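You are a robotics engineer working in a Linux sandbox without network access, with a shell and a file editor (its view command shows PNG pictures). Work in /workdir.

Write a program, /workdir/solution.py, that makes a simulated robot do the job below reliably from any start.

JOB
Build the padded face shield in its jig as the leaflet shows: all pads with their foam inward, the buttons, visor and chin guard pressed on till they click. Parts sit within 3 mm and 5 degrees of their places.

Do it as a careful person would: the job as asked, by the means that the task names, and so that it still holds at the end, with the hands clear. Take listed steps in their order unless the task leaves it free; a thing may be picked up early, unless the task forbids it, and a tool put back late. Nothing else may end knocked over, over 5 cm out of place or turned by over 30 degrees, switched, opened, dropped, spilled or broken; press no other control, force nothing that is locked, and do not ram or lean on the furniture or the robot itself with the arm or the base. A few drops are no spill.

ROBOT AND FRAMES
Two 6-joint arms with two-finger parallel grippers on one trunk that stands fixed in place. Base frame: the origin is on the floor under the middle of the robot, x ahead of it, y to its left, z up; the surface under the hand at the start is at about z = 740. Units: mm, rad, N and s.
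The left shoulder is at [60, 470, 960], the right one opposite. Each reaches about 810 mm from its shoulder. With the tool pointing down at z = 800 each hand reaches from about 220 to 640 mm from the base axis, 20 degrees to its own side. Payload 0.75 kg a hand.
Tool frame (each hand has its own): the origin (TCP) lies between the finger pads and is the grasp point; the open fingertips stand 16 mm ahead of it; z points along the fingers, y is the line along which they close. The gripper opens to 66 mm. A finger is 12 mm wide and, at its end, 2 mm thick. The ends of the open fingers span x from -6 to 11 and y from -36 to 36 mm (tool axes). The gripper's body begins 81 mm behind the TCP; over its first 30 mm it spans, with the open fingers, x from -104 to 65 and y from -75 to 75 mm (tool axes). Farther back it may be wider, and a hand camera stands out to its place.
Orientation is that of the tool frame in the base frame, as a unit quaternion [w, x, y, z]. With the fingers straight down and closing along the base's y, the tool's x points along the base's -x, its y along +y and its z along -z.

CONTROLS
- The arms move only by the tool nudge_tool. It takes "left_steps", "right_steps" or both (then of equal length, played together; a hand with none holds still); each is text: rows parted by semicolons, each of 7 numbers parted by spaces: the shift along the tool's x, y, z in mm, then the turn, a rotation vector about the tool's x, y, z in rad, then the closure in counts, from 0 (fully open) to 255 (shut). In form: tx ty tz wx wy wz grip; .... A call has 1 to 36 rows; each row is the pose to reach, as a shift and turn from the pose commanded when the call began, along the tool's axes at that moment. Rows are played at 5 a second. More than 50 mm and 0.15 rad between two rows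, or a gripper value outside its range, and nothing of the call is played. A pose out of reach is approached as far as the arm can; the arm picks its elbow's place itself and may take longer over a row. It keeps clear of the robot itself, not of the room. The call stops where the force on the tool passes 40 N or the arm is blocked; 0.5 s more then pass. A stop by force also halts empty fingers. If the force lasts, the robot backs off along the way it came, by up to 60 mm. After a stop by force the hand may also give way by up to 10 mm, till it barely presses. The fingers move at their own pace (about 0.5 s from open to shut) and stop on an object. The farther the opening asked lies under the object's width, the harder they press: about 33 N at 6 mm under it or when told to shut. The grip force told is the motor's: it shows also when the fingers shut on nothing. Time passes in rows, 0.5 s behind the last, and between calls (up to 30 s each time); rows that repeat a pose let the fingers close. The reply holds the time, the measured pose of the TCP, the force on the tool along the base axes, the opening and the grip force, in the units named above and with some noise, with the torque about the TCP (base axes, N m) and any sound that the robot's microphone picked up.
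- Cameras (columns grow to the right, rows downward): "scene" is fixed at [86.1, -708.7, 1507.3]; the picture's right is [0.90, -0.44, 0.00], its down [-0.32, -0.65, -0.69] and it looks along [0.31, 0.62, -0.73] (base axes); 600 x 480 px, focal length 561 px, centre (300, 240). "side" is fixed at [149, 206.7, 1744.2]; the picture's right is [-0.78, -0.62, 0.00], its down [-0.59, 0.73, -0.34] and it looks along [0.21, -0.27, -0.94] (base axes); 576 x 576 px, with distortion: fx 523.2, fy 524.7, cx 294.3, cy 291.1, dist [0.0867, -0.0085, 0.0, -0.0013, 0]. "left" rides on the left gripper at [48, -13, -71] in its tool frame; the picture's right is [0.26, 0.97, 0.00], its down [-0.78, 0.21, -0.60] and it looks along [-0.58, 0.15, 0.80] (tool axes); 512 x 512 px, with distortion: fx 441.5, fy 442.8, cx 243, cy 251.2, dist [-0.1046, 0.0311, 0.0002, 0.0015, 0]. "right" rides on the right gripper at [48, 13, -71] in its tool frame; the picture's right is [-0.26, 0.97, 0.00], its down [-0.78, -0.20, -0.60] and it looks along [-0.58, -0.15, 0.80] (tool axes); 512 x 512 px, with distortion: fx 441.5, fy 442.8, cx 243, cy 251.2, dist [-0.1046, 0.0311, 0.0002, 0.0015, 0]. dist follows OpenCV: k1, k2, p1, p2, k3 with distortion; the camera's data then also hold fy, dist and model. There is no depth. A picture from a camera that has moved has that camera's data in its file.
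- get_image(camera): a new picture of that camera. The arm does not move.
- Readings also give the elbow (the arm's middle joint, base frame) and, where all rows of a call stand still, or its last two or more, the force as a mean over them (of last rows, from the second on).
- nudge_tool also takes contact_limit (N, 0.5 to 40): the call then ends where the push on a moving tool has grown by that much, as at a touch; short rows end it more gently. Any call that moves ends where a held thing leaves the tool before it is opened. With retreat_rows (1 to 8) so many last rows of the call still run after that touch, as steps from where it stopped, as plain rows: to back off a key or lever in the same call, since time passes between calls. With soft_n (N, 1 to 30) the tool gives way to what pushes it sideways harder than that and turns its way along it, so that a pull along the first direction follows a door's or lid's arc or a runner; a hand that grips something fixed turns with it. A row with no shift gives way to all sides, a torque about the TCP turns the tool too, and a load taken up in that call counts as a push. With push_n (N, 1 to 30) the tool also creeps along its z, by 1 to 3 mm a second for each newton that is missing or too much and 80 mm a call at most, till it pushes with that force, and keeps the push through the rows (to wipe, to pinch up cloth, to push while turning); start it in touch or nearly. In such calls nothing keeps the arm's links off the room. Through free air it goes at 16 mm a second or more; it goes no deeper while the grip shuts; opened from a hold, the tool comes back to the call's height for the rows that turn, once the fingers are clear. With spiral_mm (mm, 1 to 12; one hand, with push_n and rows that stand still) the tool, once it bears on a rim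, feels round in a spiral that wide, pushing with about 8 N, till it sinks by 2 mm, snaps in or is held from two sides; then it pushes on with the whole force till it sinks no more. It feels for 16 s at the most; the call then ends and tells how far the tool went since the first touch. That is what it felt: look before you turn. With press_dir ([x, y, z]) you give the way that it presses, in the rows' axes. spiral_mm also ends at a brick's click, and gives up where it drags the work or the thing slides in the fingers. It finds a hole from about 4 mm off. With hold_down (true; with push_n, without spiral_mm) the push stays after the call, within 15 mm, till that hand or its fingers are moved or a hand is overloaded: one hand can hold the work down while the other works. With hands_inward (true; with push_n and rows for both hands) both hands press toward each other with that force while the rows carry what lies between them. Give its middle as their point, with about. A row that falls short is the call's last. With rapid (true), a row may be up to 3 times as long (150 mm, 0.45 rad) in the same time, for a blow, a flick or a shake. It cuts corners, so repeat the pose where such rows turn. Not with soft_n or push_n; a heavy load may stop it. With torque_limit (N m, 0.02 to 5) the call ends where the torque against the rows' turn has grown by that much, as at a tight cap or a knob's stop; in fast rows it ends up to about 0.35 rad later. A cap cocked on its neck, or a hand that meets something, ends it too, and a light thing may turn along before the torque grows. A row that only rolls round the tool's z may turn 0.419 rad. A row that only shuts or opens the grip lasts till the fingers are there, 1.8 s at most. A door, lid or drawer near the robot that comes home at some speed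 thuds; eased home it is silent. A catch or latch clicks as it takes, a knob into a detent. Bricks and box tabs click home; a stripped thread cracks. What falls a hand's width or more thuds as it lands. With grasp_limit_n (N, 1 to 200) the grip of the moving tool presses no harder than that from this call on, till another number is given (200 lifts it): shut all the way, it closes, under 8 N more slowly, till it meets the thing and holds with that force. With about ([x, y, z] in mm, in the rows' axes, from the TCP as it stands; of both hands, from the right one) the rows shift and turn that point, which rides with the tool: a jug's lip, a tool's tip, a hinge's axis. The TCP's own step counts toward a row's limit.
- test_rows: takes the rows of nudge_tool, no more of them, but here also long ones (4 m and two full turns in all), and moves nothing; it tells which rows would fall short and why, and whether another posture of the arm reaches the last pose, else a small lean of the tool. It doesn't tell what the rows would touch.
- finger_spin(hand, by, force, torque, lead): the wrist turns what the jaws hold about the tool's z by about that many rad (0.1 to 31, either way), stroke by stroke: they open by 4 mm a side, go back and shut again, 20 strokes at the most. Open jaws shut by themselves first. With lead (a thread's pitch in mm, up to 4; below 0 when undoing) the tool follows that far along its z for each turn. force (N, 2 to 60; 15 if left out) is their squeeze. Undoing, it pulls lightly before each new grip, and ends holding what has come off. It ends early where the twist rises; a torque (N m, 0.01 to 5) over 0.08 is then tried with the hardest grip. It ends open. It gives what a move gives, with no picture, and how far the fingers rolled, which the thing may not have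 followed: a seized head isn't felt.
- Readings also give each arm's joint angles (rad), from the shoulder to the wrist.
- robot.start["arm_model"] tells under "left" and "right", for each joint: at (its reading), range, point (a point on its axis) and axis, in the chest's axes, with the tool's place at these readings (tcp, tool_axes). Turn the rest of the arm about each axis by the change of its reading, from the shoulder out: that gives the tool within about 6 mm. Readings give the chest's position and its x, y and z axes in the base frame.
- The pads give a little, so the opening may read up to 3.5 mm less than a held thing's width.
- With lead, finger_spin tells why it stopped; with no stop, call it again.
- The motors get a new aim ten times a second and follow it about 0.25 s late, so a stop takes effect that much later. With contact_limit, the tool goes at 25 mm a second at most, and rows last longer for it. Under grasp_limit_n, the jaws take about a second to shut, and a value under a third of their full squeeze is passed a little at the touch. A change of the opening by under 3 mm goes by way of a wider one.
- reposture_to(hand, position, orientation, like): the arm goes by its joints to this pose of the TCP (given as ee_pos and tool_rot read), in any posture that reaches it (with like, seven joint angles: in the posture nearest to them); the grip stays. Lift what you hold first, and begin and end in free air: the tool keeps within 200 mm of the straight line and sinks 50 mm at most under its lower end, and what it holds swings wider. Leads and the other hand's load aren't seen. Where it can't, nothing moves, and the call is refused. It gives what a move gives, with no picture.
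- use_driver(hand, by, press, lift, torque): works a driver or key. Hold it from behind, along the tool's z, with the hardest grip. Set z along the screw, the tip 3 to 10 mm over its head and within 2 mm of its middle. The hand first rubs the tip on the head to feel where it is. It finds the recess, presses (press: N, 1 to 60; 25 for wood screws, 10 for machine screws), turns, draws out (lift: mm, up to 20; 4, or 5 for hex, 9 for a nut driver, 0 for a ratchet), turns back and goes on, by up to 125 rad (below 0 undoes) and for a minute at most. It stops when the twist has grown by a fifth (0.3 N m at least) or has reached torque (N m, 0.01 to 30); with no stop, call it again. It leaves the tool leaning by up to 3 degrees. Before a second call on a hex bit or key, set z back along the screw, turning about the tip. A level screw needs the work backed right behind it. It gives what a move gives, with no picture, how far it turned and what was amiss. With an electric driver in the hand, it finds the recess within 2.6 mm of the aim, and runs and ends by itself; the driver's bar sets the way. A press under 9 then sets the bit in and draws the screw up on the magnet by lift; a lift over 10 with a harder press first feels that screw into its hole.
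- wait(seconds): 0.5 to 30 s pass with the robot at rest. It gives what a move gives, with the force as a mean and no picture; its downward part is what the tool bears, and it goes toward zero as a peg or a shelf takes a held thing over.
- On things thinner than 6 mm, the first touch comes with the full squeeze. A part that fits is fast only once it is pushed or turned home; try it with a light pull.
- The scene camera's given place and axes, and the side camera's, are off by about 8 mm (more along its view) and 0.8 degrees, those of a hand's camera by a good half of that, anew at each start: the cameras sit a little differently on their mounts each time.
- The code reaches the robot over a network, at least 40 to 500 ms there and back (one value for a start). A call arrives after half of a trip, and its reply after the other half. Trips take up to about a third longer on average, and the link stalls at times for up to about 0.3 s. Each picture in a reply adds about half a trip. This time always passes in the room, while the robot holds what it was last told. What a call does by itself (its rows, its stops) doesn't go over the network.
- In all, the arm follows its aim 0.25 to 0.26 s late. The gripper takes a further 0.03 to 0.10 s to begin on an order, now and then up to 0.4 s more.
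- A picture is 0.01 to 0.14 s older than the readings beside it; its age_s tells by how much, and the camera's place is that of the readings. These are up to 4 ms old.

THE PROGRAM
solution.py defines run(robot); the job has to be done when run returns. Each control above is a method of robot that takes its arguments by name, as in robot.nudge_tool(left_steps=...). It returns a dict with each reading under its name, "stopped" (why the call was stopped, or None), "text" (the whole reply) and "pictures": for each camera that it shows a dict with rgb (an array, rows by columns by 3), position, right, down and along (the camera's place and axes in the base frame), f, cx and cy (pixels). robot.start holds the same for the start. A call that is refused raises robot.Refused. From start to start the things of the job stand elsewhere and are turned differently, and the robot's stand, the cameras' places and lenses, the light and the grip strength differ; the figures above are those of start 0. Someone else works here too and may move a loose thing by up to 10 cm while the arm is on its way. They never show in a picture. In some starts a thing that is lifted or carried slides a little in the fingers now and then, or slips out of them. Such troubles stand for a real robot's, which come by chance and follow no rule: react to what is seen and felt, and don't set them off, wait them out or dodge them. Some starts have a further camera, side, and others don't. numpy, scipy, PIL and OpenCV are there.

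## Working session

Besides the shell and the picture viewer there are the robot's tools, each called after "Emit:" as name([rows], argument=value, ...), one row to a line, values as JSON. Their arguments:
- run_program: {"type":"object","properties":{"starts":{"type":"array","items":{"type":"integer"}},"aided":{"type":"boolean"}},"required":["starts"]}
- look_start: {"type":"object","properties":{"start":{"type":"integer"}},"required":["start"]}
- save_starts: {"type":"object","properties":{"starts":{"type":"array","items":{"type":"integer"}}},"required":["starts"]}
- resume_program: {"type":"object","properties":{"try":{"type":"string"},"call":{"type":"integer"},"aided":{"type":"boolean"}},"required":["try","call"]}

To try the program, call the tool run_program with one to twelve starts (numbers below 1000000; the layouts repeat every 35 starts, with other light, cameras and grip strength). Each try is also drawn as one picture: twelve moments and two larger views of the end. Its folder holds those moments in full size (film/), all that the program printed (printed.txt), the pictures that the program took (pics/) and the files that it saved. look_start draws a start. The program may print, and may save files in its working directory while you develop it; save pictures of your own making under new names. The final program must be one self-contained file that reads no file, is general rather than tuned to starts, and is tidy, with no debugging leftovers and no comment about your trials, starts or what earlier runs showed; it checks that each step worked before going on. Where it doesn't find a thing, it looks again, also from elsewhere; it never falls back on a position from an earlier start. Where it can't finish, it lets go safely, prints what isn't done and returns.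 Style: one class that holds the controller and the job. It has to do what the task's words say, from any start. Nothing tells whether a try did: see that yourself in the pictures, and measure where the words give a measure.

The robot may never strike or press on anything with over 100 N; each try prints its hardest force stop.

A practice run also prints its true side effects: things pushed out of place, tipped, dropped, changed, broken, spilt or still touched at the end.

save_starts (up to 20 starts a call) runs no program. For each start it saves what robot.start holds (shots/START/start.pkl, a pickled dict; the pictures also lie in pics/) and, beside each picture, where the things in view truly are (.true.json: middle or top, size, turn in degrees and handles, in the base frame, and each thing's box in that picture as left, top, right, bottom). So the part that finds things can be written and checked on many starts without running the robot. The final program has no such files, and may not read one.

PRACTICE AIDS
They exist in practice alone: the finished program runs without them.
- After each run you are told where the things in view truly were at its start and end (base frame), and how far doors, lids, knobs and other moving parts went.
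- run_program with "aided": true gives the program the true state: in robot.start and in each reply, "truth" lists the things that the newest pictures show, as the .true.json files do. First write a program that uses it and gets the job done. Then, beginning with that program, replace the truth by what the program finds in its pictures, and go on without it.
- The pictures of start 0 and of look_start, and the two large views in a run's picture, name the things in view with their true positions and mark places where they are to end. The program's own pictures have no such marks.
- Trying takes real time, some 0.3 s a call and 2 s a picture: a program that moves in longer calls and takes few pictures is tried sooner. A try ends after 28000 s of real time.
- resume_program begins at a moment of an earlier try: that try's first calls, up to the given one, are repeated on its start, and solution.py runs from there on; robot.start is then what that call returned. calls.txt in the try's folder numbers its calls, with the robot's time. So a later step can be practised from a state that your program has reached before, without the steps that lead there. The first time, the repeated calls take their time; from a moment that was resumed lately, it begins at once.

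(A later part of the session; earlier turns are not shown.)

```bash
cd /workdir; cat src/i_hand.py; cat tools/t.sh
```

```text
    # ------------------------------------------------------------ taking and putting

    def go(self, arm, goal):
        require(self.travel(arm, goal), f"the {arm.name} arm has no free way")

    def park(self, arm):
        goal = flat(300, -450 * arm.side, 1050) @ turn(1, np.pi)
        if norm((self.tool(arm) - goal)[:3, 3]) > 50:
            arm.opening = OPEN
            self.go(arm, goal)
            self.reset_aim(arm)

    def rise(self, arm, height):
        self.step(arm, self.postures(arm, raised(self.tool(arm), height))[0] - arm.joints)
        if not arm.aim_known:
            self.reset_aim(arm)

    def pick(self, thing, plan):
        arm, taken = plan.arm, plan.taken
        self.park(self.other(arm))
        opening = arm.opening = self.roomiest(arm, self.postures(arm, self.where(thing) @ taken)[0],
                                              plan.opening + WIDER)
        self.go(arm, raised(self.where(thing) @ taken, 40))
        for heights in ((), (20, 10, 4, 0), (0,)):
            for height in heights:
                self.settle(arm, raised(self.where(thing) @ taken, height), FINGERTIPS[None, :3, 3],
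                            tolerance=1.0, rounds=3 if height > 5 else 2)
                require(arm.push < BEARING, f"the fingers have landed on the {thing.name}")
            self.loosen(thing, planar(1, 0.02) / (1 + 2 * len(heights)))
            require(self.look(arm, thing) != [False] or not self.has_gone(arm, thing),
                    f"the {thing.name} is not where it was")
            off = untwist(inverse(taken) @ inverse(self.where(thing)) @ self.tool(arm))
            if abs(off[:3]).max() < 2.5:
                break
        self.fingers(arm, SHUT)
        arm.least_gap = plan.width / 2 - 1
        if not arm.least_gap < arm.gap < plan.width + 2:
            self.fingers(arm, opening)
            raise RuntimeError(f"the fingers have missed the {thing.name}")
        self.anchor(thing, inverse(plan.held @ twist(off * (1, 0, 1, 0, 1, 0))), holder=arm)
        self.loosen(thing, (0.7, 0.7, 0.7, 0.02, 0.04, 0.02), plan.held @ FINGERTIPS)

    def lift(self, thing):
        self.rise(thing.holder, 30)
        self.look(thing.holder, thing)

    def hold(self, thing):
        """The tool's pose in the frame of the part that it holds."""
        return inverse(self.where(thing)) @ self.tool(thing.holder)

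    def carrying(self, thing, place):
        """The goal and the keys for the tool that bring the part in its fingers to a place."""
        hold = self.hold(thing)
        return place @ hold, carry(inverse(hold), thing.kind.keys)

    def bring(self, thing, place):
        goal = self.carrying(thing, place)[0]
        require(np.isfinite(self.postures(thing.holder, goal)[1]), f"the {thing.name} is held amiss")
        self.go(thing.holder, goal)
        self.loosen(thing, JOLT, self.hold(thing) @ FINGERTIPS)

    def over(self, seat, height=0):
        return raised(self.where(seat.on) @ seat.place @ seat.spin, height)

    def offsets(self, thing, place):
        """How far the part's keys lie from where they would with the part at this place."""
        return carry(self.where(thing), thing.kind.keys) - carry(place, thing.kind.keys)

    def height(self, thing, place):
        return self.offsets(thing, place)[:, 2].mean()

    def lower(self, thing, place, floor, most):
        """Lowers the part to this height over a place. Where it sticks, it pushes harder and harder.

        Ends at a snap, or where the most force does not help.
        """
        arm, push, snaps = thing.holder, 0, self.snaps
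        while push <= most and self.snaps == snaps and (before := self.height(thing, place)) > floor:
            goal = raised(place, max(before - 3.5, floor - 1.5))
            self.step(arm, self.correction(arm, *self.carrying(thing, goal))[0], push)
            sunk = before - self.height(thing, place)
            push = 0 if sunk > 2.5 else push + 3 * (sunk < 1)

    def see_load(self, arm, thing, *others):
        """Looks at a held part, and searches the picture for it if it has slid in the fingers."""
        seen = self.look(arm, *others, thing)
        if seen[-1] is False:
            seen[-1] = self.refind(arm, thing, SLIDE, self.hold(thing) @ FINGERTIPS)
        return all(seen)

    def let_go(self, thing, base=None):
        arm = thing.holder
        self.step(arm, np.zeros(6), 1.5)
        place = self.where(thing)
        self.anchor(thing, inverse(self.where(base)) @ place if base
                    else flat(*place[:2, 3], TABLE, heading(place)), base=base)
        self.loosen(thing, (1, 1, 2, 0.02, 0.02, 0.02) if base else planar(2, 0.04))
        self.fingers(arm, self.roomiest(arm, arm.joints, arm.gap + RELEASES))
        self.rise(arm, 35)

    def set_down(self, thing, place):
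        arm = thing.holder
        self.bring(thing, raised(place, 35))
        self.see_load(arm, thing)
        self.settle(arm, *self.carrying(thing, raised(place, 12)), 1.0, 3)
        self.lower(thing, place, -3, 3)
        self.let_go(thing)

    def line_up(self, thing, seat):
        """Holds the part over its seat, and looks till it is known well enough how it lies there."""
        arm, hover = thing.holder, seat.gate + seat.hover
        watcher = self.other(arm)
        self.bring(thing, self.over(seat, hover))
        self.loosen(seat.on, planar(0.5, 0.005) / 2)
        sure = self.see_load(arm, thing, seat.on)
        for views in range(5):
            if abs(self.offsets(thing, self.over(seat, hover))).max() > 6:
                self.bring(thing, self.over(seat, hover))
            watched = self.watch(watcher, thing, seat.on) and self.see_load(watcher, thing, seat.on)
            sure = sure or watched
            doubt = sideways_doubt(thing.kind.keys, self.relation(thing, seat.on)[1])
            if (watched and doubt < seat.doubt * (1 + views / 4)
                    and abs(self.offsets(thing, self.over(seat, hover))).max() < 10):
                return
        require(sure and doubt < 3 * seat.doubt, f"the {thing.name} cannot be lined up")

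    def jostle(self, base):
        """Allows for the play of a fitted part that has been pushed on, and of those under it."""
        while base.base:
            self.loosen(base, planar(0.6, 0.006))
            base = base.base

    def is_in(self, thing, seat):
        """Whether the part has passed the gate of its seat."""
        offsets = self.offsets(thing, self.over(seat))
        return abs(offsets[:, :2]).max() < 6 and -8 < offsets[:, 2].mean() < seat.inside

    def enter(self, thing, seat):
        """Takes the part through the gate. Where it sticks, it looks again, then tries beside."""
        arm, snaps = thing.holder, self.snaps
        for attempt, aside in enumerate(seat.entry @ ASIDE):
            if attempt in (0, 1, 5):
                self.line_up(thing, seat)
            for above in (9, 3.5):
                if self.height(thing, self.over(seat)) > seat.gate + above - 3:
                    self.settle(arm, *self.carrying(thing, self.over(seat, seat.gate + above) @ aside),
                                0.8, 3)
            self.look(arm, seat.on, thing)
            self.look(self.other(arm), seat.on, thing)
            self.settle(arm, *self.carrying(thing, self.over(seat, seat.gate + 2) @ aside), rounds=5)
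            self.lower(thing, self.over(seat) @ aside, seat.inside - 1, 3)
            if self.snaps == snaps and self.height(thing, self.over(seat)) < seat.gate - 3:
                self.lower(thing, self.over(seat), seat.inside - 1, 3)
            if self.snaps > snaps or self.is_in(thing, seat):
                return
            self.jostle(seat.on)
            self.rise(arm, max(4, seat.gate + 2 - self.height(thing, self.over(seat))))
        raise RuntimeError(f"the {thing.name} does not go in")

    def press(self, thing, seat):
        """Pushes a part that has passed the gate all the way home."""
        self.lower(thing, self.over(seat), -4 if seat.snap else -1, seat.snap or 3)
        for along in seat.rubs:
            height = self.height(thing, self.over(seat))
            if abs(along) <= seat.rubs[0] or height > 1.2:
                goal = self.over(seat, height - 2) @ shift(along, 0, 0)
                self.step(thing.holder, self.correction(thing.holder, *self.carrying(thing, goal))[0], 3)
        if seat.rubs:
            self.lower(thing, self.over(seat), 3.5, 3)

    def put(self, thing, seat):
        """Fits the held part and lets go of it. Tells whether it snapped on.

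        A part that is in its seat already is only pressed again, unless that has failed before.
        """
        arm, snaps = thing.holder, self.snaps
        seat.tries += 1
        try:
            if seat.tries % 3 == 0 or not self.is_in(thing, seat):
                self.lift(thing)
                self.enter(thing, seat)
            if self.snaps == snaps:
                self.press(thing, seat)
        except RuntimeError:
            if self.snaps == snaps and (self.has_dropped(arm) or not self.is_in(thing, seat)):
                raise
        self.let_go(thing, seat.on)
        self.jostle(seat.on)
        return self.snaps > snaps
#!/bin/bash
# short trace: t.sh RUN_start [grep -v extra]
f=$(ls -d /workdir/runs/$1* | head -1)/trace.txt
grep -v -E "^ pic|^     [a-z(].* (ok |BAD)|^   settle|push [0-9]|hover  |gate  |rub  ${2:+|$2}" $f | cut -c1-170
```

```bash
cd /workdir; tools/t.sh 044_start0 | awk '/#6[0-9][0-9]/{f=1} f' | head -90
```

```text
   #608 picked [-0.3  0.  -0.6] gap 34.9
   #614 refind wide pad left False 
   #627 frame misfit 0.22 (0.2 0.1 -0.2 | 0.1 0.1 yaw -0.2) 
   #630 ===== wide pad right cost 2.3 w 18.0 lean 21 cant 0 skew 0 [281. 109.]
   #646 picked [-1.6 -0.  -0.6] gap 17.2
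      lineup   #648 (-38.0 297.1 25.2 | -0.8 -0.8 yaw 75.2) doubt 0.84 sdz 0.7 F [ 0.6  1.9 -7.2] gap 17.2
      stuck    #664 (1.6 -0.7 14.4 | 0.1 -0.2 yaw -0.2) doubt 0.34 sdz 0.3 F [1.6 0.5 7.9] gap 17.0
      lineup   #665 (1.5 -0.4 18.6 | 0.1 0.2 yaw -0.1) doubt 0.85 sdz 0.5 F [ 0.6  0.  -7.4] gap 17.0
      stuck    #680 (0.7 0.0 14.8 | -0.4 1.0 yaw 0.1) doubt 0.38 sdz 0.4 F [-2.2 -1.7  7. ] gap 17.0
      stuck    #694 (1.1 1.1 14.7 | -0.3 -0.1 yaw -0.0) doubt 0.30 sdz 0.3 F [1.1 1.7 7.1] gap 17.0
      stuck    #706 (0.7 -1.2 15.0 | -0.5 0.4 yaw -0.5) doubt 0.26 sdz 0.3 F [-1.8 -1.9  6.9] gap 17.0
      stuck    #720 (2.0 0.4 17.8 | -0.5 0.5 yaw -0.0) doubt 0.35 sdz 0.4 F [-8.  -7.3  8.5] gap 17.0
      lineup   #721 (2.4 0.2 22.6 | -0.5 0.7 yaw -0.1) doubt 0.85 sdz 0.5 F [ 7.2  4.9 -6.4] gap 17.0
      stuck    #736 (1.4 -0.3 14.9 | 0.1 0.2 yaw -0.1) doubt 0.30 sdz 0.3 F [-6.4 -5.9  9.9] gap 17.0
      stuck    #750 (-0.1 0.2 14.9 | 0.4 1.0 yaw 0.4) doubt 0.29 sdz 0.3 F [2.5 2.2 7.4] gap 17.0
Setback: the wide pad does not go in.
   #769 frame misfit 0.80 (-0.4 -0.6 -0.1 | 0.2 0.1 yaw -0.5) 
   #772 ===== wide pad right cost 2.0 w 18.0 lean 21 cant 0 skew 0 [ 491. -190.]
   #781 picked [-1.1  0.  -0.7] gap 17.2
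      lineup   #783 (-100.1 -64.0 22.2 | -0.5 -0.7 yaw 107.3) doubt 0.59 sdz 0.5 F [ 1.4  1.  -7.1] gap 17.2
      stuck    #802 (1.2 -0.4 15.2 | -0.9 -0.8 yaw 0.1) doubt 0.28 sdz 0.3 F [0.8 0.2 9. ] gap 17.0
      lineup   #803 (0.5 -0.2 19.8 | -0.8 -0.5 yaw 0.1) doubt 0.83 sdz 0.4 F [ 1.3  1.4 -6.4] gap 17.0
      stuck    #816 (1.1 0.1 14.6 | 0.9 0.2 yaw 0.2) doubt 0.23 sdz 0.2 F [-8.9 -6.4  8.4] gap 17.0
      stuck    #829 (1.1 1.1 15.1 | 0.0 0.5 yaw 0.0) doubt 0.26 sdz 0.3 F [1.2 0.7 8.6] gap 17.0
      stuck    #844 (0.9 -1.6 15.0 | -0.8 1.1 yaw -0.5) doubt 0.28 sdz 0.3 F [-7.9 -6.2  7.8] gap 17.0
      stuck    #858 (1.7 -0.2 17.6 | -0.3 1.0 yaw -0.2) doubt 0.42 sdz 0.4 F [-8.9 -8.   7.8] gap 17.0
      lineup   #859 (2.3 -0.4 22.0 | -0.3 1.2 yaw -0.2) doubt 0.88 sdz 0.5 F [13.2 10.8 -6.2] gap 17.0
      stuck    #874 (1.6 -0.5 15.0 | 0.1 0.3 yaw -0.0) doubt 0.40 sdz 0.4 F [-8.5 -6.3  7.7] gap 17.0
      stuck    #888 (-0.2 -0.2 15.0 | 0.4 0.6 yaw 0.1) doubt 0.33 sdz 0.4 F [-8.4 -6.4  7. ] gap 17.0
Setback: the wide pad does not go in.
   #906 frame misfit 1.25 (0.2 -0.9 -0.1 | 0.2 0.2 yaw -1.1) 
   #909 ===== wide pad right cost 1.8 w 18.0 lean 14 cant 0 skew 0 [ 493. -190.]
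   #921 picked [-1.1 -0.  -0.9] gap 17.2
      lineup   #923 (-97.1 -65.5 21.5 | 1.8 0.2 yaw 107.1) doubt 0.58 sdz 0.6 F [ 0.8  0.4 -7.1] gap 17.2
      stuck    #942 (1.6 0.1 15.4 | 0.0 -0.0 yaw 0.2) doubt 0.38 sdz 0.4 F [-8.6 -8.   7.1] gap 17.2
      lineup   #943 (1.3 -0.1 20.1 | 0.1 0.3 yaw 0.4) doubt 0.87 sdz 0.5 F [11.2 10.9 -5.4] gap 17.2
      stuck    #960 (1.0 -0.1 15.2 | -0.3 -0.4 yaw -0.0) doubt 0.24 sdz 0.3 F [-10.5 -10.1   8.9] gap 17.2
      stuck    #975 (1.0 1.2 15.2 | -0.0 0.2 yaw -0.1) doubt 0.26 sdz 0.3 F [-2.8 -2.9  7.1] gap 17.2
      stuck    #989 (2.1 -1.5 17.9 | -0.6 0.3 yaw -0.0) doubt 0.45 sdz 0.5 F [-9.7 -8.7  7.4] gap 17.2
      stuck    #1006 (3.0 0.0 17.8 | 0.0 1.6 yaw 0.1) doubt 0.44 sdz 0.4 F [-2.8 -2.3 10. ] gap 17.2
      lineup   #1007 (3.8 0.3 22.3 | 0.2 1.7 yaw -0.0) doubt 0.89 sdz 0.5 F [ 2.6  0.9 -6.9] gap 17.2
      stuck    #1026 (0.3 -0.1 18.0 | -0.7 0.9 yaw -0.1) doubt 0.38 sdz 0.4 F [-11.4  -9.7   9.1] gap 17.0
      stuck    #1038 (0.1 -0.3 15.2 | 0.1 0.8 yaw 0.0) doubt 0.44 sdz 0.5 F [-11.4  -9.6   6.6] gap 17.0
Setback: the wide pad does not go in.
   #1058 frame misfit 0.97 (-0.2 -0.7 -0.3 | 0.1 0.1 yaw -0.8) 
   #1061 ===== wide pad right cost 2.5 w 18.0 lean 7 cant 0 skew 0 [ 520. -191.]
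   #1072 picked [-0.7  0.  -1.3] gap 17.2
      lineup   #1074 (-80.6 -84.9 21.4 | -0.6 -0.5 yaw 106.0) doubt 0.51 sdz 0.6 F [ 1.3  1.5 -6.6] gap 17.2
      stuck    #1093 (1.4 0.2 15.1 | -0.9 -0.0 yaw 0.1) doubt 0.26 sdz 0.3 F [-12.8 -10.7   6.9] gap 17.2
      lineup   #1094 (0.9 0.3 18.6 | -1.0 0.2 yaw 0.1) doubt 0.81 sdz 0.4 F [ 4.5  4.6 -7. ] gap 17.2
      stuck    #1111 (0.7 0.2 15.3 | -0.2 -1.0 yaw 0.1) doubt 0.30 sdz 0.3 F [ 1.4  1.5 10.5] gap 17.2
      stuck    #1124 (0.8 1.5 15.2 | 0.1 -0.8 yaw 0.1) doubt 0.26 sdz 0.3 F [-15.5 -12.3   7.6] gap 17.2
      stuck    #1137 (0.8 -1.3 15.1 | 0.1 -0.4 yaw -0.1) doubt 0.27 sdz 0.3 F [-14.4 -12.8   7.1] gap 17.0
      stuck    #1153 (2.2 -0.3 17.9 | 0.5 -0.1 yaw 0.1) doubt 0.44 sdz 0.5 F [-12.2 -11.6   7.3] gap 17.0
      lineup   #1154 (1.8 -1.0 22.8 | 0.5 -0.1 yaw 0.1) doubt 0.89 sdz 0.5 F [13.6 12.1 -4.7] gap 17.0
      stuck    #1171 (1.6 0.2 15.1 | 0.3 -0.6 yaw 0.1) doubt 0.35 sdz 0.4 F [-12.2  -9.4   6.2] gap 17.0
      stuck    #1187 (0.2 0.2 15.0 | -0.0 -0.1 yaw -0.1) doubt 0.33 sdz 0.4 F [-7.  -5.4  8.4] gap 17.0
Setback: the wide pad does not go in.
   #1206 frame misfit 0.37 (0.3 0.1 -0.2 | 0.1 0.1 yaw -0.1) 
   #1210 ===== wide pad right cost 1.8 w 18.0 lean 14 cant 0 skew 0 [ 521. -190.]
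   #1223 picked [-1.9 -0.  -1.6] gap 17.0
      lineup   #1225 (-83.2 -85.8 23.1 | 1.1 -0.0 yaw 105.0) doubt 0.57 sdz 0.6 F [ 2.8  1.9 -7.4] gap 17.0
      stuck    #1245 (0.8 0.0 15.0 | -0.5 -1.0 yaw 0.1) doubt 0.29 sdz 0.3 F [-7.8 -5.7  6.9] gap 17.0
      lineup   #1246 (-0.2 -0.1 20.6 | -0.6 -0.8 yaw 0.1) doubt 0.82 sdz 0.4 F [ 5.6  4.1 -6.7] gap 17.0
      stuck    #1265 (0.8 0.0 18.3 | 0.3 0.3 yaw 0.2) doubt 0.36 sdz 0.4 F [-11.4 -10.5   7. ] gap 17.0
      stuck    #1280 (1.2 1.5 17.9 | 0.9 0.2 yaw 0.3) doubt 0.31 sdz 0.3 F [-7.7 -6.3  7.5] gap 17.0
      stuck    #1296 (1.0 -1.2 18.2 | 0.4 0.6 yaw 0.0) doubt 0.31 sdz 0.3 F [-2.  -1.1  7.1] gap 17.0
      stuck    #1310 (2.6 -0.3 18.2 | 0.8 0.9 yaw 0.1) doubt 0.31 sdz 0.3 F [0.4 0.6 7.1] gap 17.0
      lineup   #1311 (1.4 -0.2 22.4 | 0.8 1.2 yaw 0.1) doubt 0.84 sdz 0.4 F [ 1.8  0.7 -7.5] gap 17.0
      stuck    #1328 (1.8 0.2 15.5 | -0.5 -0.9 yaw -0.1) doubt 0.31 sdz 0.3 F [-8.5 -6.9  8.1] gap 17.0
      stuck    #1341 (-0.2 -0.1 15.5 | -0.6 -0.5 yaw -0.2) doubt 0.27 sdz 0.3 F [-5.  -4.2  6. ] gap 17.0
Setback: the wide pad does not go in.
   #1360 frame misfit 1.04 (-0.1 -0.8 -0.2 | 0.2 0.2 yaw -0.9) 
   #1364 ===== wide pad right cost 2.3 w 18.0 lean 21 cant 0 skew 0 [ 521. -190.]
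   #1378 picked [-0.2  0.   0.3] gap 17.2
      lineup   #1380 (-77.5 -84.4 21.4 | -0.4 -0.2 yaw 106.6) doubt 0.71 sdz 0.6 F [ 6.2  2.9 -6.3] gap 17.2
      stuck    #1398 (1.1 0.4 14.9 | -1.0 -1.2 yaw 0.2) doubt 0.31 sdz 0.3 F [-1.7 -1.2  8.5] gap 17.2
      lineup   #1399 (1.4 0.4 18.3 | -1.0 -0.8 yaw 0.3) doubt 0.84 sdz 0.4 F [ 1.6  0.5 -6.5] gap 17.2
      stuck    #1414 (1.6 0.1 14.6 | 0.3 -0.3 yaw 0.3) doubt 0.30 sdz 0.3 F [-3.5 -2.6  7.5] gap 17.2
      stuck    #1429 (1.5 0.7 14.4 | 0.8 -0.2 yaw 0.1) doubt 0.40 sdz 0.4 F [-9.4 -8.2  6.9] gap 17.2
      stuck    #1443 (1.4 -1.4 14.8 | 0.4 0.5 yaw 0.1) doubt 0.35 sdz 0.4 F [0.3 0.6 8.7] gap 17.2
      stuck    #1459 (1.6 0.2 17.8 | 0.7 0.7 yaw 0.5) doubt 0.34 sdz 0.3 F [-11.3  -8.3   7.8] gap 17.0
      lineup   #1460 (0.9 0.6 21.0 | 0.7 0.9 yaw 0.5) doubt 0.83 sdz 0.4 F [ 1.8  1.7 -7.2] gap 17.0
      stuck    #1479 (1.2 -0.7 14.9 | 0.1 0.5 yaw 0.1) doubt 0.46 sdz 0.5 F [-9.3 -8.1  6.6] gap 17.0
      stuck    #1495 (-0.4 -0.1 15.0 | 0.4 0.4 yaw 0.1) doubt 0.30 sdz 0.3 F [-2.4 -0.5  7.2] gap 17.0
Setback: the wide pad does not go in.
   #1514 frame misfit 0.67 (0.2 0.9 0.0 | 0.1 0.3 yaw -0.1) 
   #1517 ===== wide pad right cost 2.8 w 18.0 lean 28 cant 0 skew 0 [ 521. -190.]
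   #1529 picked [-1.7 -0.  -1.5] gap 17.2
      lineup   #1531 (-81.7 -85.5 22.9 | -0.8 -0.3 yaw 75.3) doubt 0.71 sdz 0.5 F [15.8  5.8 -7. ] gap 17.2
```

```bash
cd /workdir; tools/t.sh 044_start8 | awk '/#9[7-9][0-9]/{f=1} f' | head -50
```

```text
   #975 picked [ 0.4 -0.  -0.1] gap 0.8
   #993 INSPECT
   #1006 refind wide pad right False 
   #1007 refind wide pad left None 
      end4     #1012 (-207.1 0.3 2.8 | 1.0 0.1 yaw -89.9) doubt 0.10 sdz 0.1
   #1012 inspected, pics 8 open visor
   #1012 frame misfit 0.39 (-0.7 -0.2 -0.2 | 0.0 0.0 yaw 0.2) 
   #1015 ===== visor right cost 4.4 w 1.5 lean 35 cant 0 skew -0 [ 581. -370.]
   #1028 picked [-0.5  0.  -0. ] gap 0.9
      lineup   #1030 (24.9 -386.3 20.2 | 1.5 1.1 yaw 30.7) doubt 6.35 sdz 2.1 F [ 2.2 -0.9 -7.3] gap 1.3
   #1031 nudge_tool stopped in row 9 (right hand): the held thing left the tool; the commanded pose is now the measured one ['stopped in row 9 (right hand): the held thin
Setback: the right arm was stopped: stopped in row 9 (right hand): the held thing left the tool; the commanded pose is now the measured one.
   #1031 forget visor [ 595.81 -260.04]
   #1034 INSPECT
   #1047 refind wide pad right False 
   #1048 refind wide pad left None 
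      end4     #1053 (-45.5 -51.2 -0.8 | -0.9 0.4 yaw 45.0) doubt 0.10 sdz 0.1
   #1053 inspected, pics 8 open visor
   #1053 frame misfit 0.41 (-0.7 -0.2 -0.3 | -0.0 0.1 yaw 0.2) 
Setback: no visor is found.
   #1131 INSPECT
   #1142 refind wide pad right False 
   #1143 refind wide pad left None 
      end4     #1149 (-23.9 -0.1 -0.9 | -1.0 -0.6 yaw 90.3) doubt 0.09 sdz 0.1
   #1151 refind wide pad left None 
      end3     #1153 (-45.4 52.2 -0.5 | -4.6 0.1 yaw 134.9) doubt 0.07 sdz 0.1
   #1154 refind wide pad right False 
   #1155 refind wide pad left None 
      end4     #1159 (-45.5 -51.2 -0.7 | -0.8 0.5 yaw 45.0) doubt 0.08 sdz 0.1
   #1161 refind wide pad left None 
      end3     #1163 (-206.9 0.2 2.8 | 0.7 0.1 yaw -89.9) doubt 0.08 sdz 0.1
   #1163 inspected, pics 18 open visor
   #1163 frame misfit 0.41 (-0.7 -0.1 -0.4 | -0.0 0.1 yaw 0.2) 
Setback: no visor is found.
   #1238 INSPECT
   #1249 refind wide pad right False 
   #1250 refind wide pad left None 
      end4     #1256 (-45.4 -51.3 -0.7 | -1.0 0.5 yaw 45.0) doubt 0.07 sdz 0.1
   #1258 refind wide pad left None 
      end3     #1260 (-206.9 0.2 2.9 | 0.2 0.2 yaw -89.9) doubt 0.07 sdz 0.1
   #1260 inspected, pics 11 open visor
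   #1260 frame misfit 0.41 (-0.8 -0.1 -0.4 | -0.0 0.1 yaw 0.2) 
Setback: no visor is found.
   #1343 INSPECT
   #1355 refind wide pad right False 
   #1356 refind wide pad left None 
      end4     #1360 (-206.9 0.2 2.9 | 0.0 0.1 yaw -89.9) doubt 0.06 sdz 0.1
   #1360 inspected, pics 8 open visor
   #1360 frame misfit 0.41 (-0.8 -0.1 -0.4 | -0.0 0.1 yaw 0.2) 
Setback: no visor is found.
```

```bash
cd /workdir; cat tools/ov.py | head -40; ls runs/044_start0*/pics | awk -F_ '$1>=600 && $1<=670' | grep png | tr '\n' ' '; sed -n 1,180p src/c_parts.py
```

```text
import sys,glob,cv2,numpy as np
# usage: ov.py run[_start] n n n ... [-s size] 
a=sys.argv[1:]; size=700
if '-s' in a: i=a.index('-s'); size=int(a[i+1]); del a[i:i+2]
r=a[0].split('_'); d=sorted(glob.glob('/workdir/runs/%03d_*%s'%(int(r[0]),'start'+r[1] if len(r)>1 else '')))[0]
ims=[]
for n in a[1:]:
    n,*c=n.split(':'); f=glob.glob(d+'/o%03d_*.jpg'%int(n))[0]; im=cv2.imread(f)
    if c: x,y,w=map(int,c); im=im[y:y+w,x:x+w]
    im=cv2.resize(im,(size,size),interpolation=cv2.INTER_AREA if im.shape[0]>size else cv2.INTER_CUBIC); cv2.putText(im,f[-10:-4],(5,20),0,0.7,(255,255,255),2); ims.append(im)
cols=min(len(ims),max(1,1500//size))
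while len(ims)%cols: ims.append(ims[0]*0)
cv2.imwrite('/workdir/v/a.png',np.vstack([np.hstack(ims[i:i+cols]) for i in range(0,len(ims),cols)]))
604_right.png 607_right.png 612_left.png 622_left.png 625_left.png 628_left.png 644_left.png 647_left.png 650_left.png 660_left.png 663_left.png 667_left.png # ---------------------------------------------------------------- the jig and the parts

PLATE = 8.0                       # thickness of the jig's plate
RADIUS = 96.4                     # of the frame's channel and the chin guard
PIN, BEND, BROW = np.array([(-68.0, 72.0), (33.9, 72.0), (76.0, 30.0)])
DIAGONAL = (BEND + BROW) / 2
STRAP_BACK = -37.9
CLIP_ROOF = 13.9                  # the height in a pad at which it rests on the band


def jig_solid():
    def guide(x, y, yaw):
        profile = ((0, 0), (0, 3.2), (2.8, 7.4), (8.7, 7.4), (8.7, 0))
        points = [(a, b, z) for a, z in profile for b in (-6.9, 6.9)]
        return carry(flat(x, y, PLATE, yaw), points)

    support = block((-115.4, 21.15, PLATE), (-99.7, 28.85, PLATE + 7.8), 1.3)
    return solid(2.0, lowest_edge=3.0, board=[block((-122.5, -110, 0), (122.5, 110, PLATE), 1.5)],
                 red=[guide(103.7, 0, 0)]
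                 + mirrored([guide(-37.5, 74.5, np.pi / 2), guide(-77.9, 72, np.pi), support]))


def nubs(middle, way, top):
    """The two stops on a band between which a pad sits."""
    return [bar(middle + side * 7.9 * unit(way), middle + side * 11.8 * unit(way), 3.3, top - 1,
                top + 2.8) for side in (-1, 1)]


def frame_solid():
    def strut(start, angle):
        return bar(start, (4 + 94.4 * np.cos(angle), 94.4 * np.sin(angle)), 3.6, 0, 8.1)

    half = [bar((-54.4, 72), BEND, 3.3, 0, 16), bar(PIN, (-52.4, 72), 3.3, 0, 7.8),
            bar(BEND, BROW, 3.3, 0, 16), *nubs(DIAGONAL, BROW - BEND, 16),
            *nubs(np.array([4.0, 72.0]), BEND - PIN, 16), strut(BEND, 1.177), strut(BROW, 0.394),
            lathe(PIN, ((6.5, 0), (7.3, 0.8), (7.3, 7), (6.5, 7.8))),
            lathe(PIN, ((2.8, 3), (2.8, 25.6), (1.6, 26.8)), 12),
            carry(flat(4, 0, 0, 1.221), block((RADIUS - 3.6, 1.35, 0), (RADIUS + 3.7, 4.2, 11.2)))]
    channel = [piece for radii, top in (((-3.6, -2.6), 17.3), ((2.4, 3.5), 13.4), ((-3, 3), 3))
               for piece in arc(np.add(radii, RADIUS), (0, top), 1.221, 10, 4)]
    brow = [bar(BROW * (1, -1), BROW, 3.3, 0, 16), *nubs(BROW * (1, 0), BROW * (0, 1), 16)]
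    return solid(2.0, blue=mirrored(half) + brow + channel)


def strap_solid():
    ring, bend = np.array([0.0, 72.0]), np.array([STRAP_BACK, 33.0])
    half = [bar(ring + 5 * unit(bend - ring), bend, 3.2, 0, 11.8), lathe(ring, ((7.3, 0), (7.3, 12)))]
    back = [bar(bend * (1, -1), bend, 3.2, 0, 11.8), *nubs(bend * (1, 0), ring, 11.8)]
    return solid(1.5, green=mirrored(half) + back)


def pad_solid(half_length, paint):
    """The clip's middle is the origin; the foam is on the +y side."""
    clip = [block((-6.8, -3.9, CLIP_ROOF), (6.8, 3.9, 17.6), 0.45),
            *mirrored([block((-6.8, 1.9, 4), (6.8, 3.9, 16))])]
    foam = [block((-half_length, 3.9, 0), (half_length, 14, 17), 2.05)]
    return solid(1.0, white=clip, **{paint: foam})


def button_solid():
    return solid(1.0, red=[lathe((0, 0), ((8.5, 0), (8.5, 12), (7.7, 12.8)), 40)])


def visor_solid():
    return solid(3.0, glass=arc((95.4, 96.6), (-0.3, 160.3), 1.222, 30, -RADIUS))


def guard_solid():
    return solid(1.5, orange=arc((RADIUS - 3.86, RADIUS + 3.86), (0, 14.9), 0.733, 6, -RADIUS))


def grips(spots, height, lowest, spins=(0,), skews=(), tipped=()):
    """Ways to hold a part. Spots: x, y, the yaw of the fingers' plane, the width, the opening, a cost.

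    The fingers lean about their closing line, pass through the spot at this height and end just
    above the lowest level. A round part may be held at any of the spins about its axis. A light
    part may be taken askew at its first spot: the fingers turn it square as they close.
    Tipped: spots at which it is taken when it lies on its +y side.
    """
    rows = np.array([(*spot, roll, flip, lean) for roll, group in ((0, spots), (np.pi / 2, tipped))
                     for spot in group for flip in (0, np.pi)
                     for lean in np.radians(np.arange(-49, 50, 7))])
    x, y, yaw, width, opening, cost, roll, flip, lean = rows.T
    beyond = (height - lowest - 5 * np.abs(np.sin(lean))) / np.cos(lean)
    tools = (shift(x, y, height) @ turn(0, roll) @ turn(2, yaw + flip + np.c_[[*spins, *skews]])
             @ turn(1, np.pi + lean) @ shift(-3, 0, beyond - 16))
    return Record(tools=tools, square=len(spins), width=width, opening=opening,
                  cost=cost + (lean / 0.6) ** 2, skew_cost=np.where(width == width[0], 5, np.inf))


def on_arc(angles, radius, width, opening):
    return [(radius * np.cos(a) - RADIUS, radius * np.sin(a), a + np.pi / 2, width, opening,
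             3 * a * a)
            for a in angles]


def both_sides(spots):
    return spots + [(x, -y, -yaw, *rest) for x, y, yaw, *rest in spots]


def kind(body, paint, area, count=1, landmark=False, arched=False, in_view=0.8, tipped=(), **handling):
    """Area: about how much of its paint shows from above. Landmarks are tracked in every picture.

    Tipped: how else than upright it may come to rest when it falls.
    """
    return Record(solid=body, paint=paint, area=area, count=count, landmark=landmark, arched=arched,
                  in_view=in_view, rests=[np.eye(4), *tipped], **handling)


def pad_kind(half_length, paint, count):
    """It is held across its clip or by the ends of its foam. If it falls, it may lie on the foam."""
    ends = (np.pi / 2, 2 * half_length, 2 * half_length + 12)
    return kind(pad_solid(half_length, paint), paint, 28 * half_length, count,
                tipped=[shift(0, -9, 14) @ turn(0, -np.pi / 2)], keys=[(-7, 0, 3), (7, 0, 3)],
                grips=grips([(0, 5, 0, 18, 30, 0), (0, 11.5, *ends, 2)], 11, 4, skews=(-0.3, 0.3),
                            tipped=[(0, 5.5, *ends, 20), (0, -4.3, np.pi / 2, 13.6, 24, 36)]))


def part_kinds():
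    """For each kind: its model, how it may be held, and the points that have to meet their places."""
    frame_spots = both_sides([(x, 72, 0, 3.3, 18, 1) for x in (-16, 4, 20)]
                             + [(*DIAGONAL, -np.pi / 4, 3.3, 14, 0)]) + [(76, 0, np.pi / 2, 3.3, 14, 0)]
    strap_spots = both_sides([(-20, 51.4, 0.8, 3.2, 18, 1), (STRAP_BACK, 0, np.pi / 2, 3.2, 18, 0)])[:3]
    return {
        "jig": kind(jig_solid(), "board", 45000, landmark=True, in_view=0.6),
        "frame": kind(frame_solid(), "blue", 4000, landmark=True, grips=grips(frame_spots, 10, 3),
                      keys=[(104, 0, 0), (-68, 72, 0), (-68, -72, 0)]),
        "strap": kind(strap_solid(), "green", 1400, landmark=True, in_view=0.9,
                      grips=grips(strap_spots, 8, 2),
                      keys=[(0, 72, 0), (0, -72, 0), (STRAP_BACK, 0, 0)]),
        "button": kind(button_solid(), "red", 330, 2, keys=[(0, 0, 0)],
                       grips=grips([(0, 0, 0, 17, 30, 0)], 8, 2.5, np.arange(6) * np.pi / 6)),
        "wide pad": pad_kind(18, "black", 4),
        "temple pad": pad_kind(12, "yellow", 2),
        "visor": kind(visor_solid(), "glass", 11000, arched=True,
                      grips=grips(on_arc(np.linspace(-0.9, 0.9, 7), 96, 1.5, 22), 150, 141),
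                      keys=[(0, 0, 0), (-63, 90, 0), (-63, -90, 0)]),
        "chin guard": kind(guard_solid(), "orange", 1900, arched=True, in_view=0.9,
                           grips=grips(on_arc(np.linspace(-0.61, 0.61, 6), 95.7, 7.7, 22), 9, 2.5),
                           keys=[(0, 0, 0), (-25, 64, 0), (-25, -64, 0)])}


def leaflet_steps():
    """Each part with what it sits on, and its pose there.

    Gate: the height above that pose at which it has to be in line to go on.
    Inside: the height below which it cannot be resting on anything but its seat any more.
    Entry: where, from that pose, it has most room on its way down.
    Snap: the most force that a part which snaps on may be given.
    Rubs: how far it is pushed to and fro to find its place between two stops.
    Cants: poses from which it falls into place when it is let go; they lengthen the arm's reach.
    """
    def seat(name, base, place, gate, inside=None, entry=(0, 0, 0), snap=0, rubs=(), cants=(),
             doubt=0.6, hover=18, play=2.2):
        return Record(name=name, base=base, place=place, gate=gate, inside=inside or gate - 3,
                      entry=shift(*entry), snap=snap, rubs=rubs, cants=[np.eye(4), *cants],
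                      doubt=doubt, hover=hover, play=play, part=None, tries=0)

    def pad(name, base, band, middle, yaw):
        corners = {end: shift(6.8 * end, 0, CLIP_ROOF) for end in (-1, 1)}
        cants = [corner @ turn(1, end * angle) @ inverse(corner)
                 for end, corner in corners.items() for angle in (0.09, 0.18, 0.27)]
        return seat(name, base, flat(*middle, band - CLIP_ROOF, yaw), 9.9,
                    rubs=(2.5, -2.5, 4.5, -4.5, 6.5, -6.5, 0), cants=cants)

    return [seat("frame", "jig", shift(-1.5, 0, PLATE), 7.4, doubt=1.3),
            seat("strap", "frame", shift(PIN[0], 0, 7.8), 19, inside=11.3, play=5),
            *[seat("button", "frame", shift(PIN[0], side * PIN[1], 19.8), 7, snap=13)
              for side in (1, -1)],
            pad("wide pad", "frame", 16, (BROW[0], 0), np.pi / 2),
            pad("wide pad", "frame", 16, DIAGONAL, 3 * np.pi / 4),
            pad("wide pad", "frame", 16, DIAGONAL * (1, -1), np.pi / 4),
            pad("wide pad", "strap", 11.8, (STRAP_BACK, 0), -np.pi / 2),
            pad("temple pad", "frame", 16, (4, 72), np.pi),
            pad("temple pad", "frame", 16, (4, -72), 0),
            seat("visor", "frame", shift(4 + RADIUS, 0, 3), 14.3, inside=5, entry=(0.6, 0, 0),
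                 snap=16, hover=43),
            seat("chin guard", "visor", shift(0, 0, 152), 8, snap=16)]
```

```bash
cd /workdir; rm -f v/a.png; python3 - <<'E'
import cv2,glob,numpy as np
d=glob.glob('runs/044_start0*')[0]+'/pics/'
ims=[cv2.resize(cv2.imread(d+n),(700,700),interpolation=cv2.INTER_CUBIC) for n in ('644_left.png','650_left.png','660_left.png','663_left.png')]
cv2.imwrite('v/a.png',np.vstack([np.hstack(ims[:2]),np.hstack(ims[2:])]))
E
ls runs/044_start0*/ | grep -E '^o(6[0-9][0-9])' | tr '\n' ' '; tools/t.sh 044_start0 | awk '/#630/{exit} 1' | tail -40
```

```text
   #442 frame misfit 0.39 (0.2 -0.5 -0.4 | 0.2 0.1 yaw 0.3) 
   #445 ===== wide pad left cost 2.4 w 18.0 lean 21 cant 0 skew 0 [280. -69.]
   #450 refind wide pad left False 
Setback: the wide pad is not where it was.
   #452 frame misfit 0.40 (0.2 -0.5 -0.4 | 0.1 0.1 yaw 0.3) 
   #459 refind wide pad right False 
   #459 forget wide pad [280.22 -68.68]
   #459 new wide pad (288.7 -125.9 738.8 | -0.2 -0.0 yaw 38.2)
Setback: things are not where they were.
   #461 frame misfit 0.39 (0.2 -0.5 -0.4 | 0.1 0.1 yaw 0.3) 
   #464 ===== wide pad left cost 9.3 w 18.0 lean 28 cant 0 skew 17 [ 287. -124.]
   #476 picked [-0.7  0.  -1.5] gap 17.4
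      lineup   #478 (57.4 274.0 19.2 | 1.5 -1.8 yaw -81.1) doubt 0.89 sdz 0.6 F [ 0.5 -0.3 -6.6] gap 17.4
      pressed  #503 (-1.7 0.2 0.8 | -0.3 -0.3 yaw -0.2) doubt 0.59 sdz 0.6 F [ 7.2 -7.7  0.1] gap 17.2
   #508 refind wide pad right True (-2.6 3.0 2.0 | -1.6 1.9 yaw -1.2)
      end3     #510 (-0.5 -0.2 0.6 | -3.4 -0.4 yaw -0.4) doubt 0.19 sdz 0.3
   #510 frame misfit 0.34 (0.3 0.2 -0.2 | 0.1 0.1 yaw -0.2) 
   #516 ===== wide pad right cost 1.8 w 18.0 lean 14 cant 0 skew 0 [ 529. -225.]
   #527 picked [-1.1 -0.  -0.3] gap 17.4
      lineup   #529 (-101.8 -117.3 22.1 | 1.5 -0.8 yaw -66.3) doubt 0.69 sdz 0.7 F [ 0.4  0.6 -7.1] gap 17.4
   #536 DROP wide pad from (518.5 -70.3 775.0 | -0.3 -0.0 yaw 44.9) {'centre': [498.0, -58.0, 757.0], 'size': [36.0, 18.0, 18.0], 'yaw': -136.0, 'tilt': 90, 'foot_top_z':
Setback: dropped on purpose.
   #536 forget wide pad [516.91 -68.63]
   #538 frame misfit 0.38 (0.5 0.2 -0.3 | 0.2 0.2 yaw -0.2) 
   #538 new wide pad (55.0 -51.0 2.1 | 0.0 -0.0 yaw 45.0)
   #548 forget wide pad [504.95 -62.66]
   #548 search_seat wide pad False
   #553 new wide pad (508.4 -64.8 762.0 | -89.5 -0.4 yaw 43.6)
   #556 stopover inf wide pad False
   #556 FISH (508.6 -64.4 761.1 | -88.4 0.1 yaw 44.1)
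   #556 ===== wide pad left cost 24.1 w 36.0 lean 55 cant 0 skew -0 [501. -56.]
   #571 picked [ 0.1  0.  -0.7] gap 34.9
   #587 forget wide pad [490.23 269.16]
   #589 frame misfit 0.22 (0.2 0.1 -0.2 | 0.1 0.1 yaw -0.2) 
   #592 new wide pad (490.3 252.9 752.6 | -88.7 -1.2 yaw 0.2)
   #595 stopover 28.7 wide pad [282. 111.]
   #595 ===== wide pad left cost 25.8 w 36.0 lean 48 cant 0 skew -0 [491. 263.]
   #608 picked [-0.3  0.  -0.6] gap 34.9
   #614 refind wide pad left False 
   #627 frame misfit 0.22 (0.2 0.1 -0.2 | 0.1 0.1 yaw -0.2) 
```

View /workdir/v/a.png

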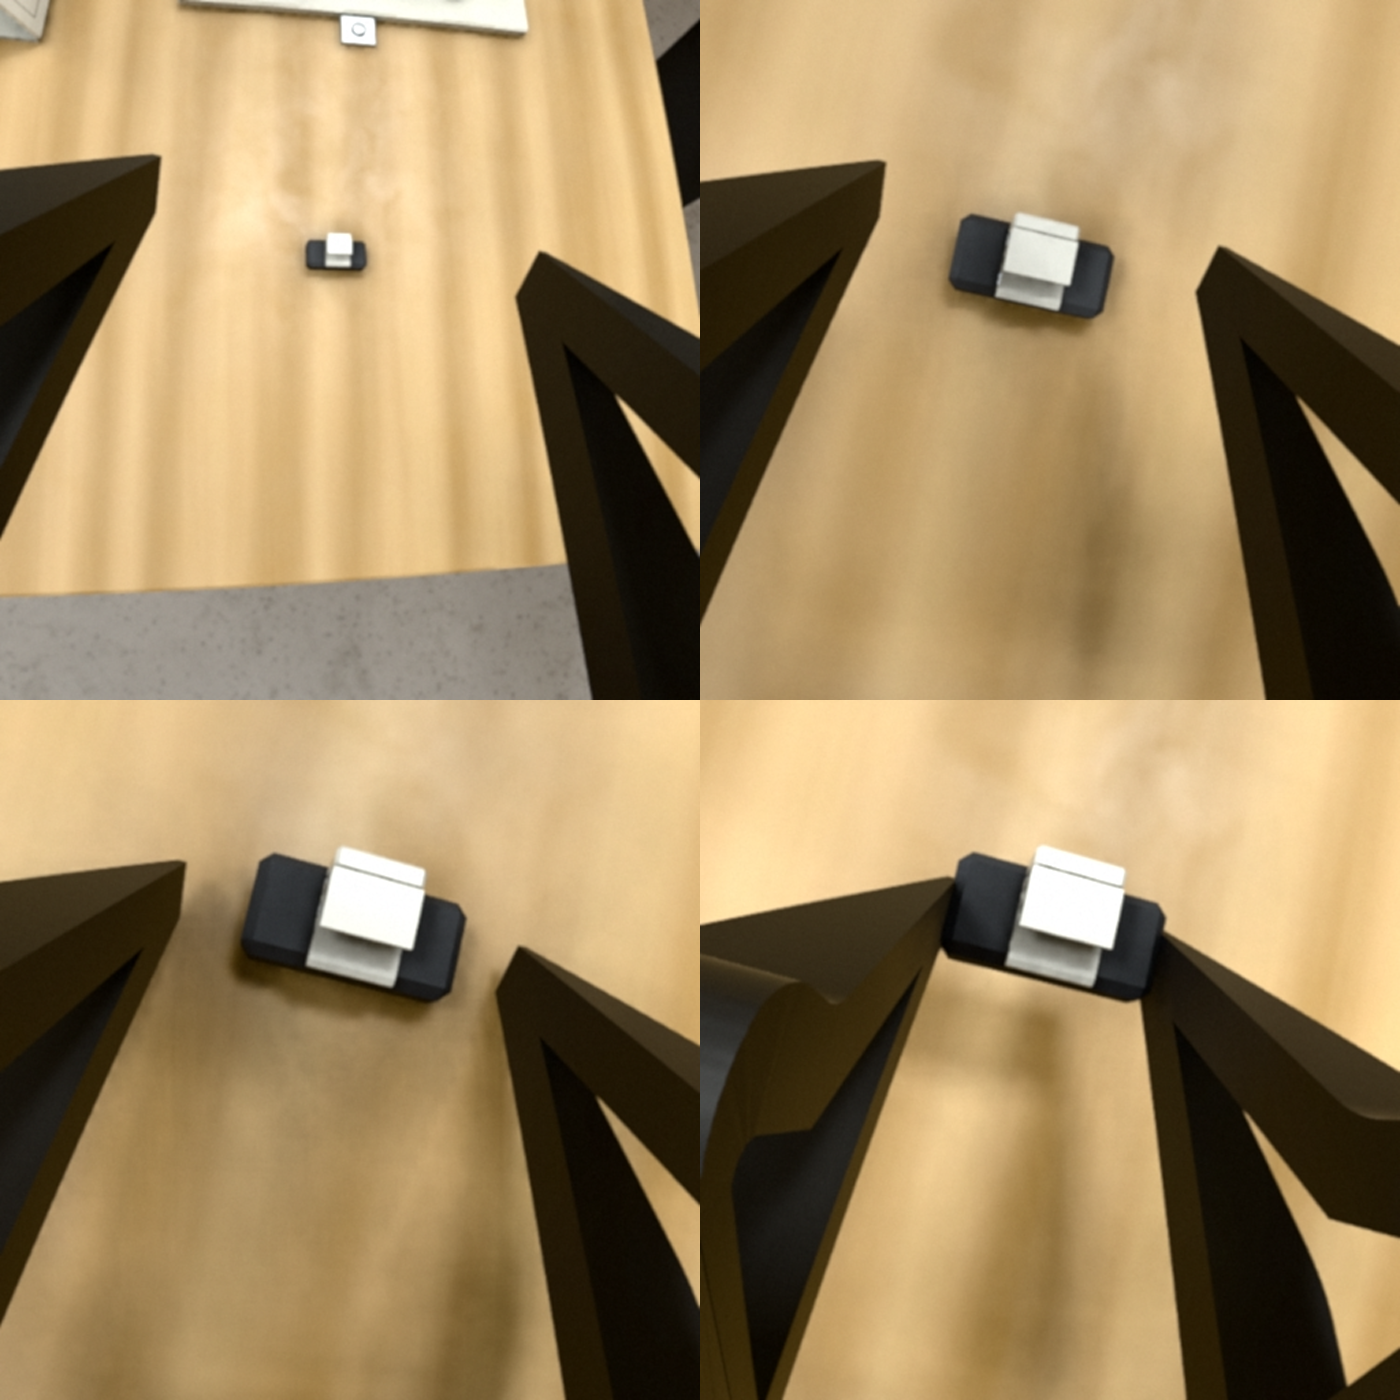

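```bash
cd /workdir; ls runs/044_start0*/pics | awk -F_ '$1>=668 && $1<=740' | grep png | tr '\n' ' '
```

```text
683_left.png 689_right.png 699_right.png 702_right.png 705_right.png 707_left.png 710_right.png 711_left.png 721_right.png 723_left.png 726_right.png 727_left.png 740_right.png 
```

```bash
cd /workdir; rm -f v/a.png; python3 - <<'E'
import cv2,glob,numpy as np
d=glob.glob('runs/044_start0*')[0]+'/pics/'
ims=[cv2.resize(cv2.imread(d+n),(700,700),interpolation=cv2.INTER_CUBIC) for n in ('702_right.png','710_right.png','711_left.png','727_left.png')]
cv2.imwrite('v/a.png',np.vstack([np.hstack(ims[:2]),np.hstack(ims[2:])]))
E
```

```text
(no output)
```

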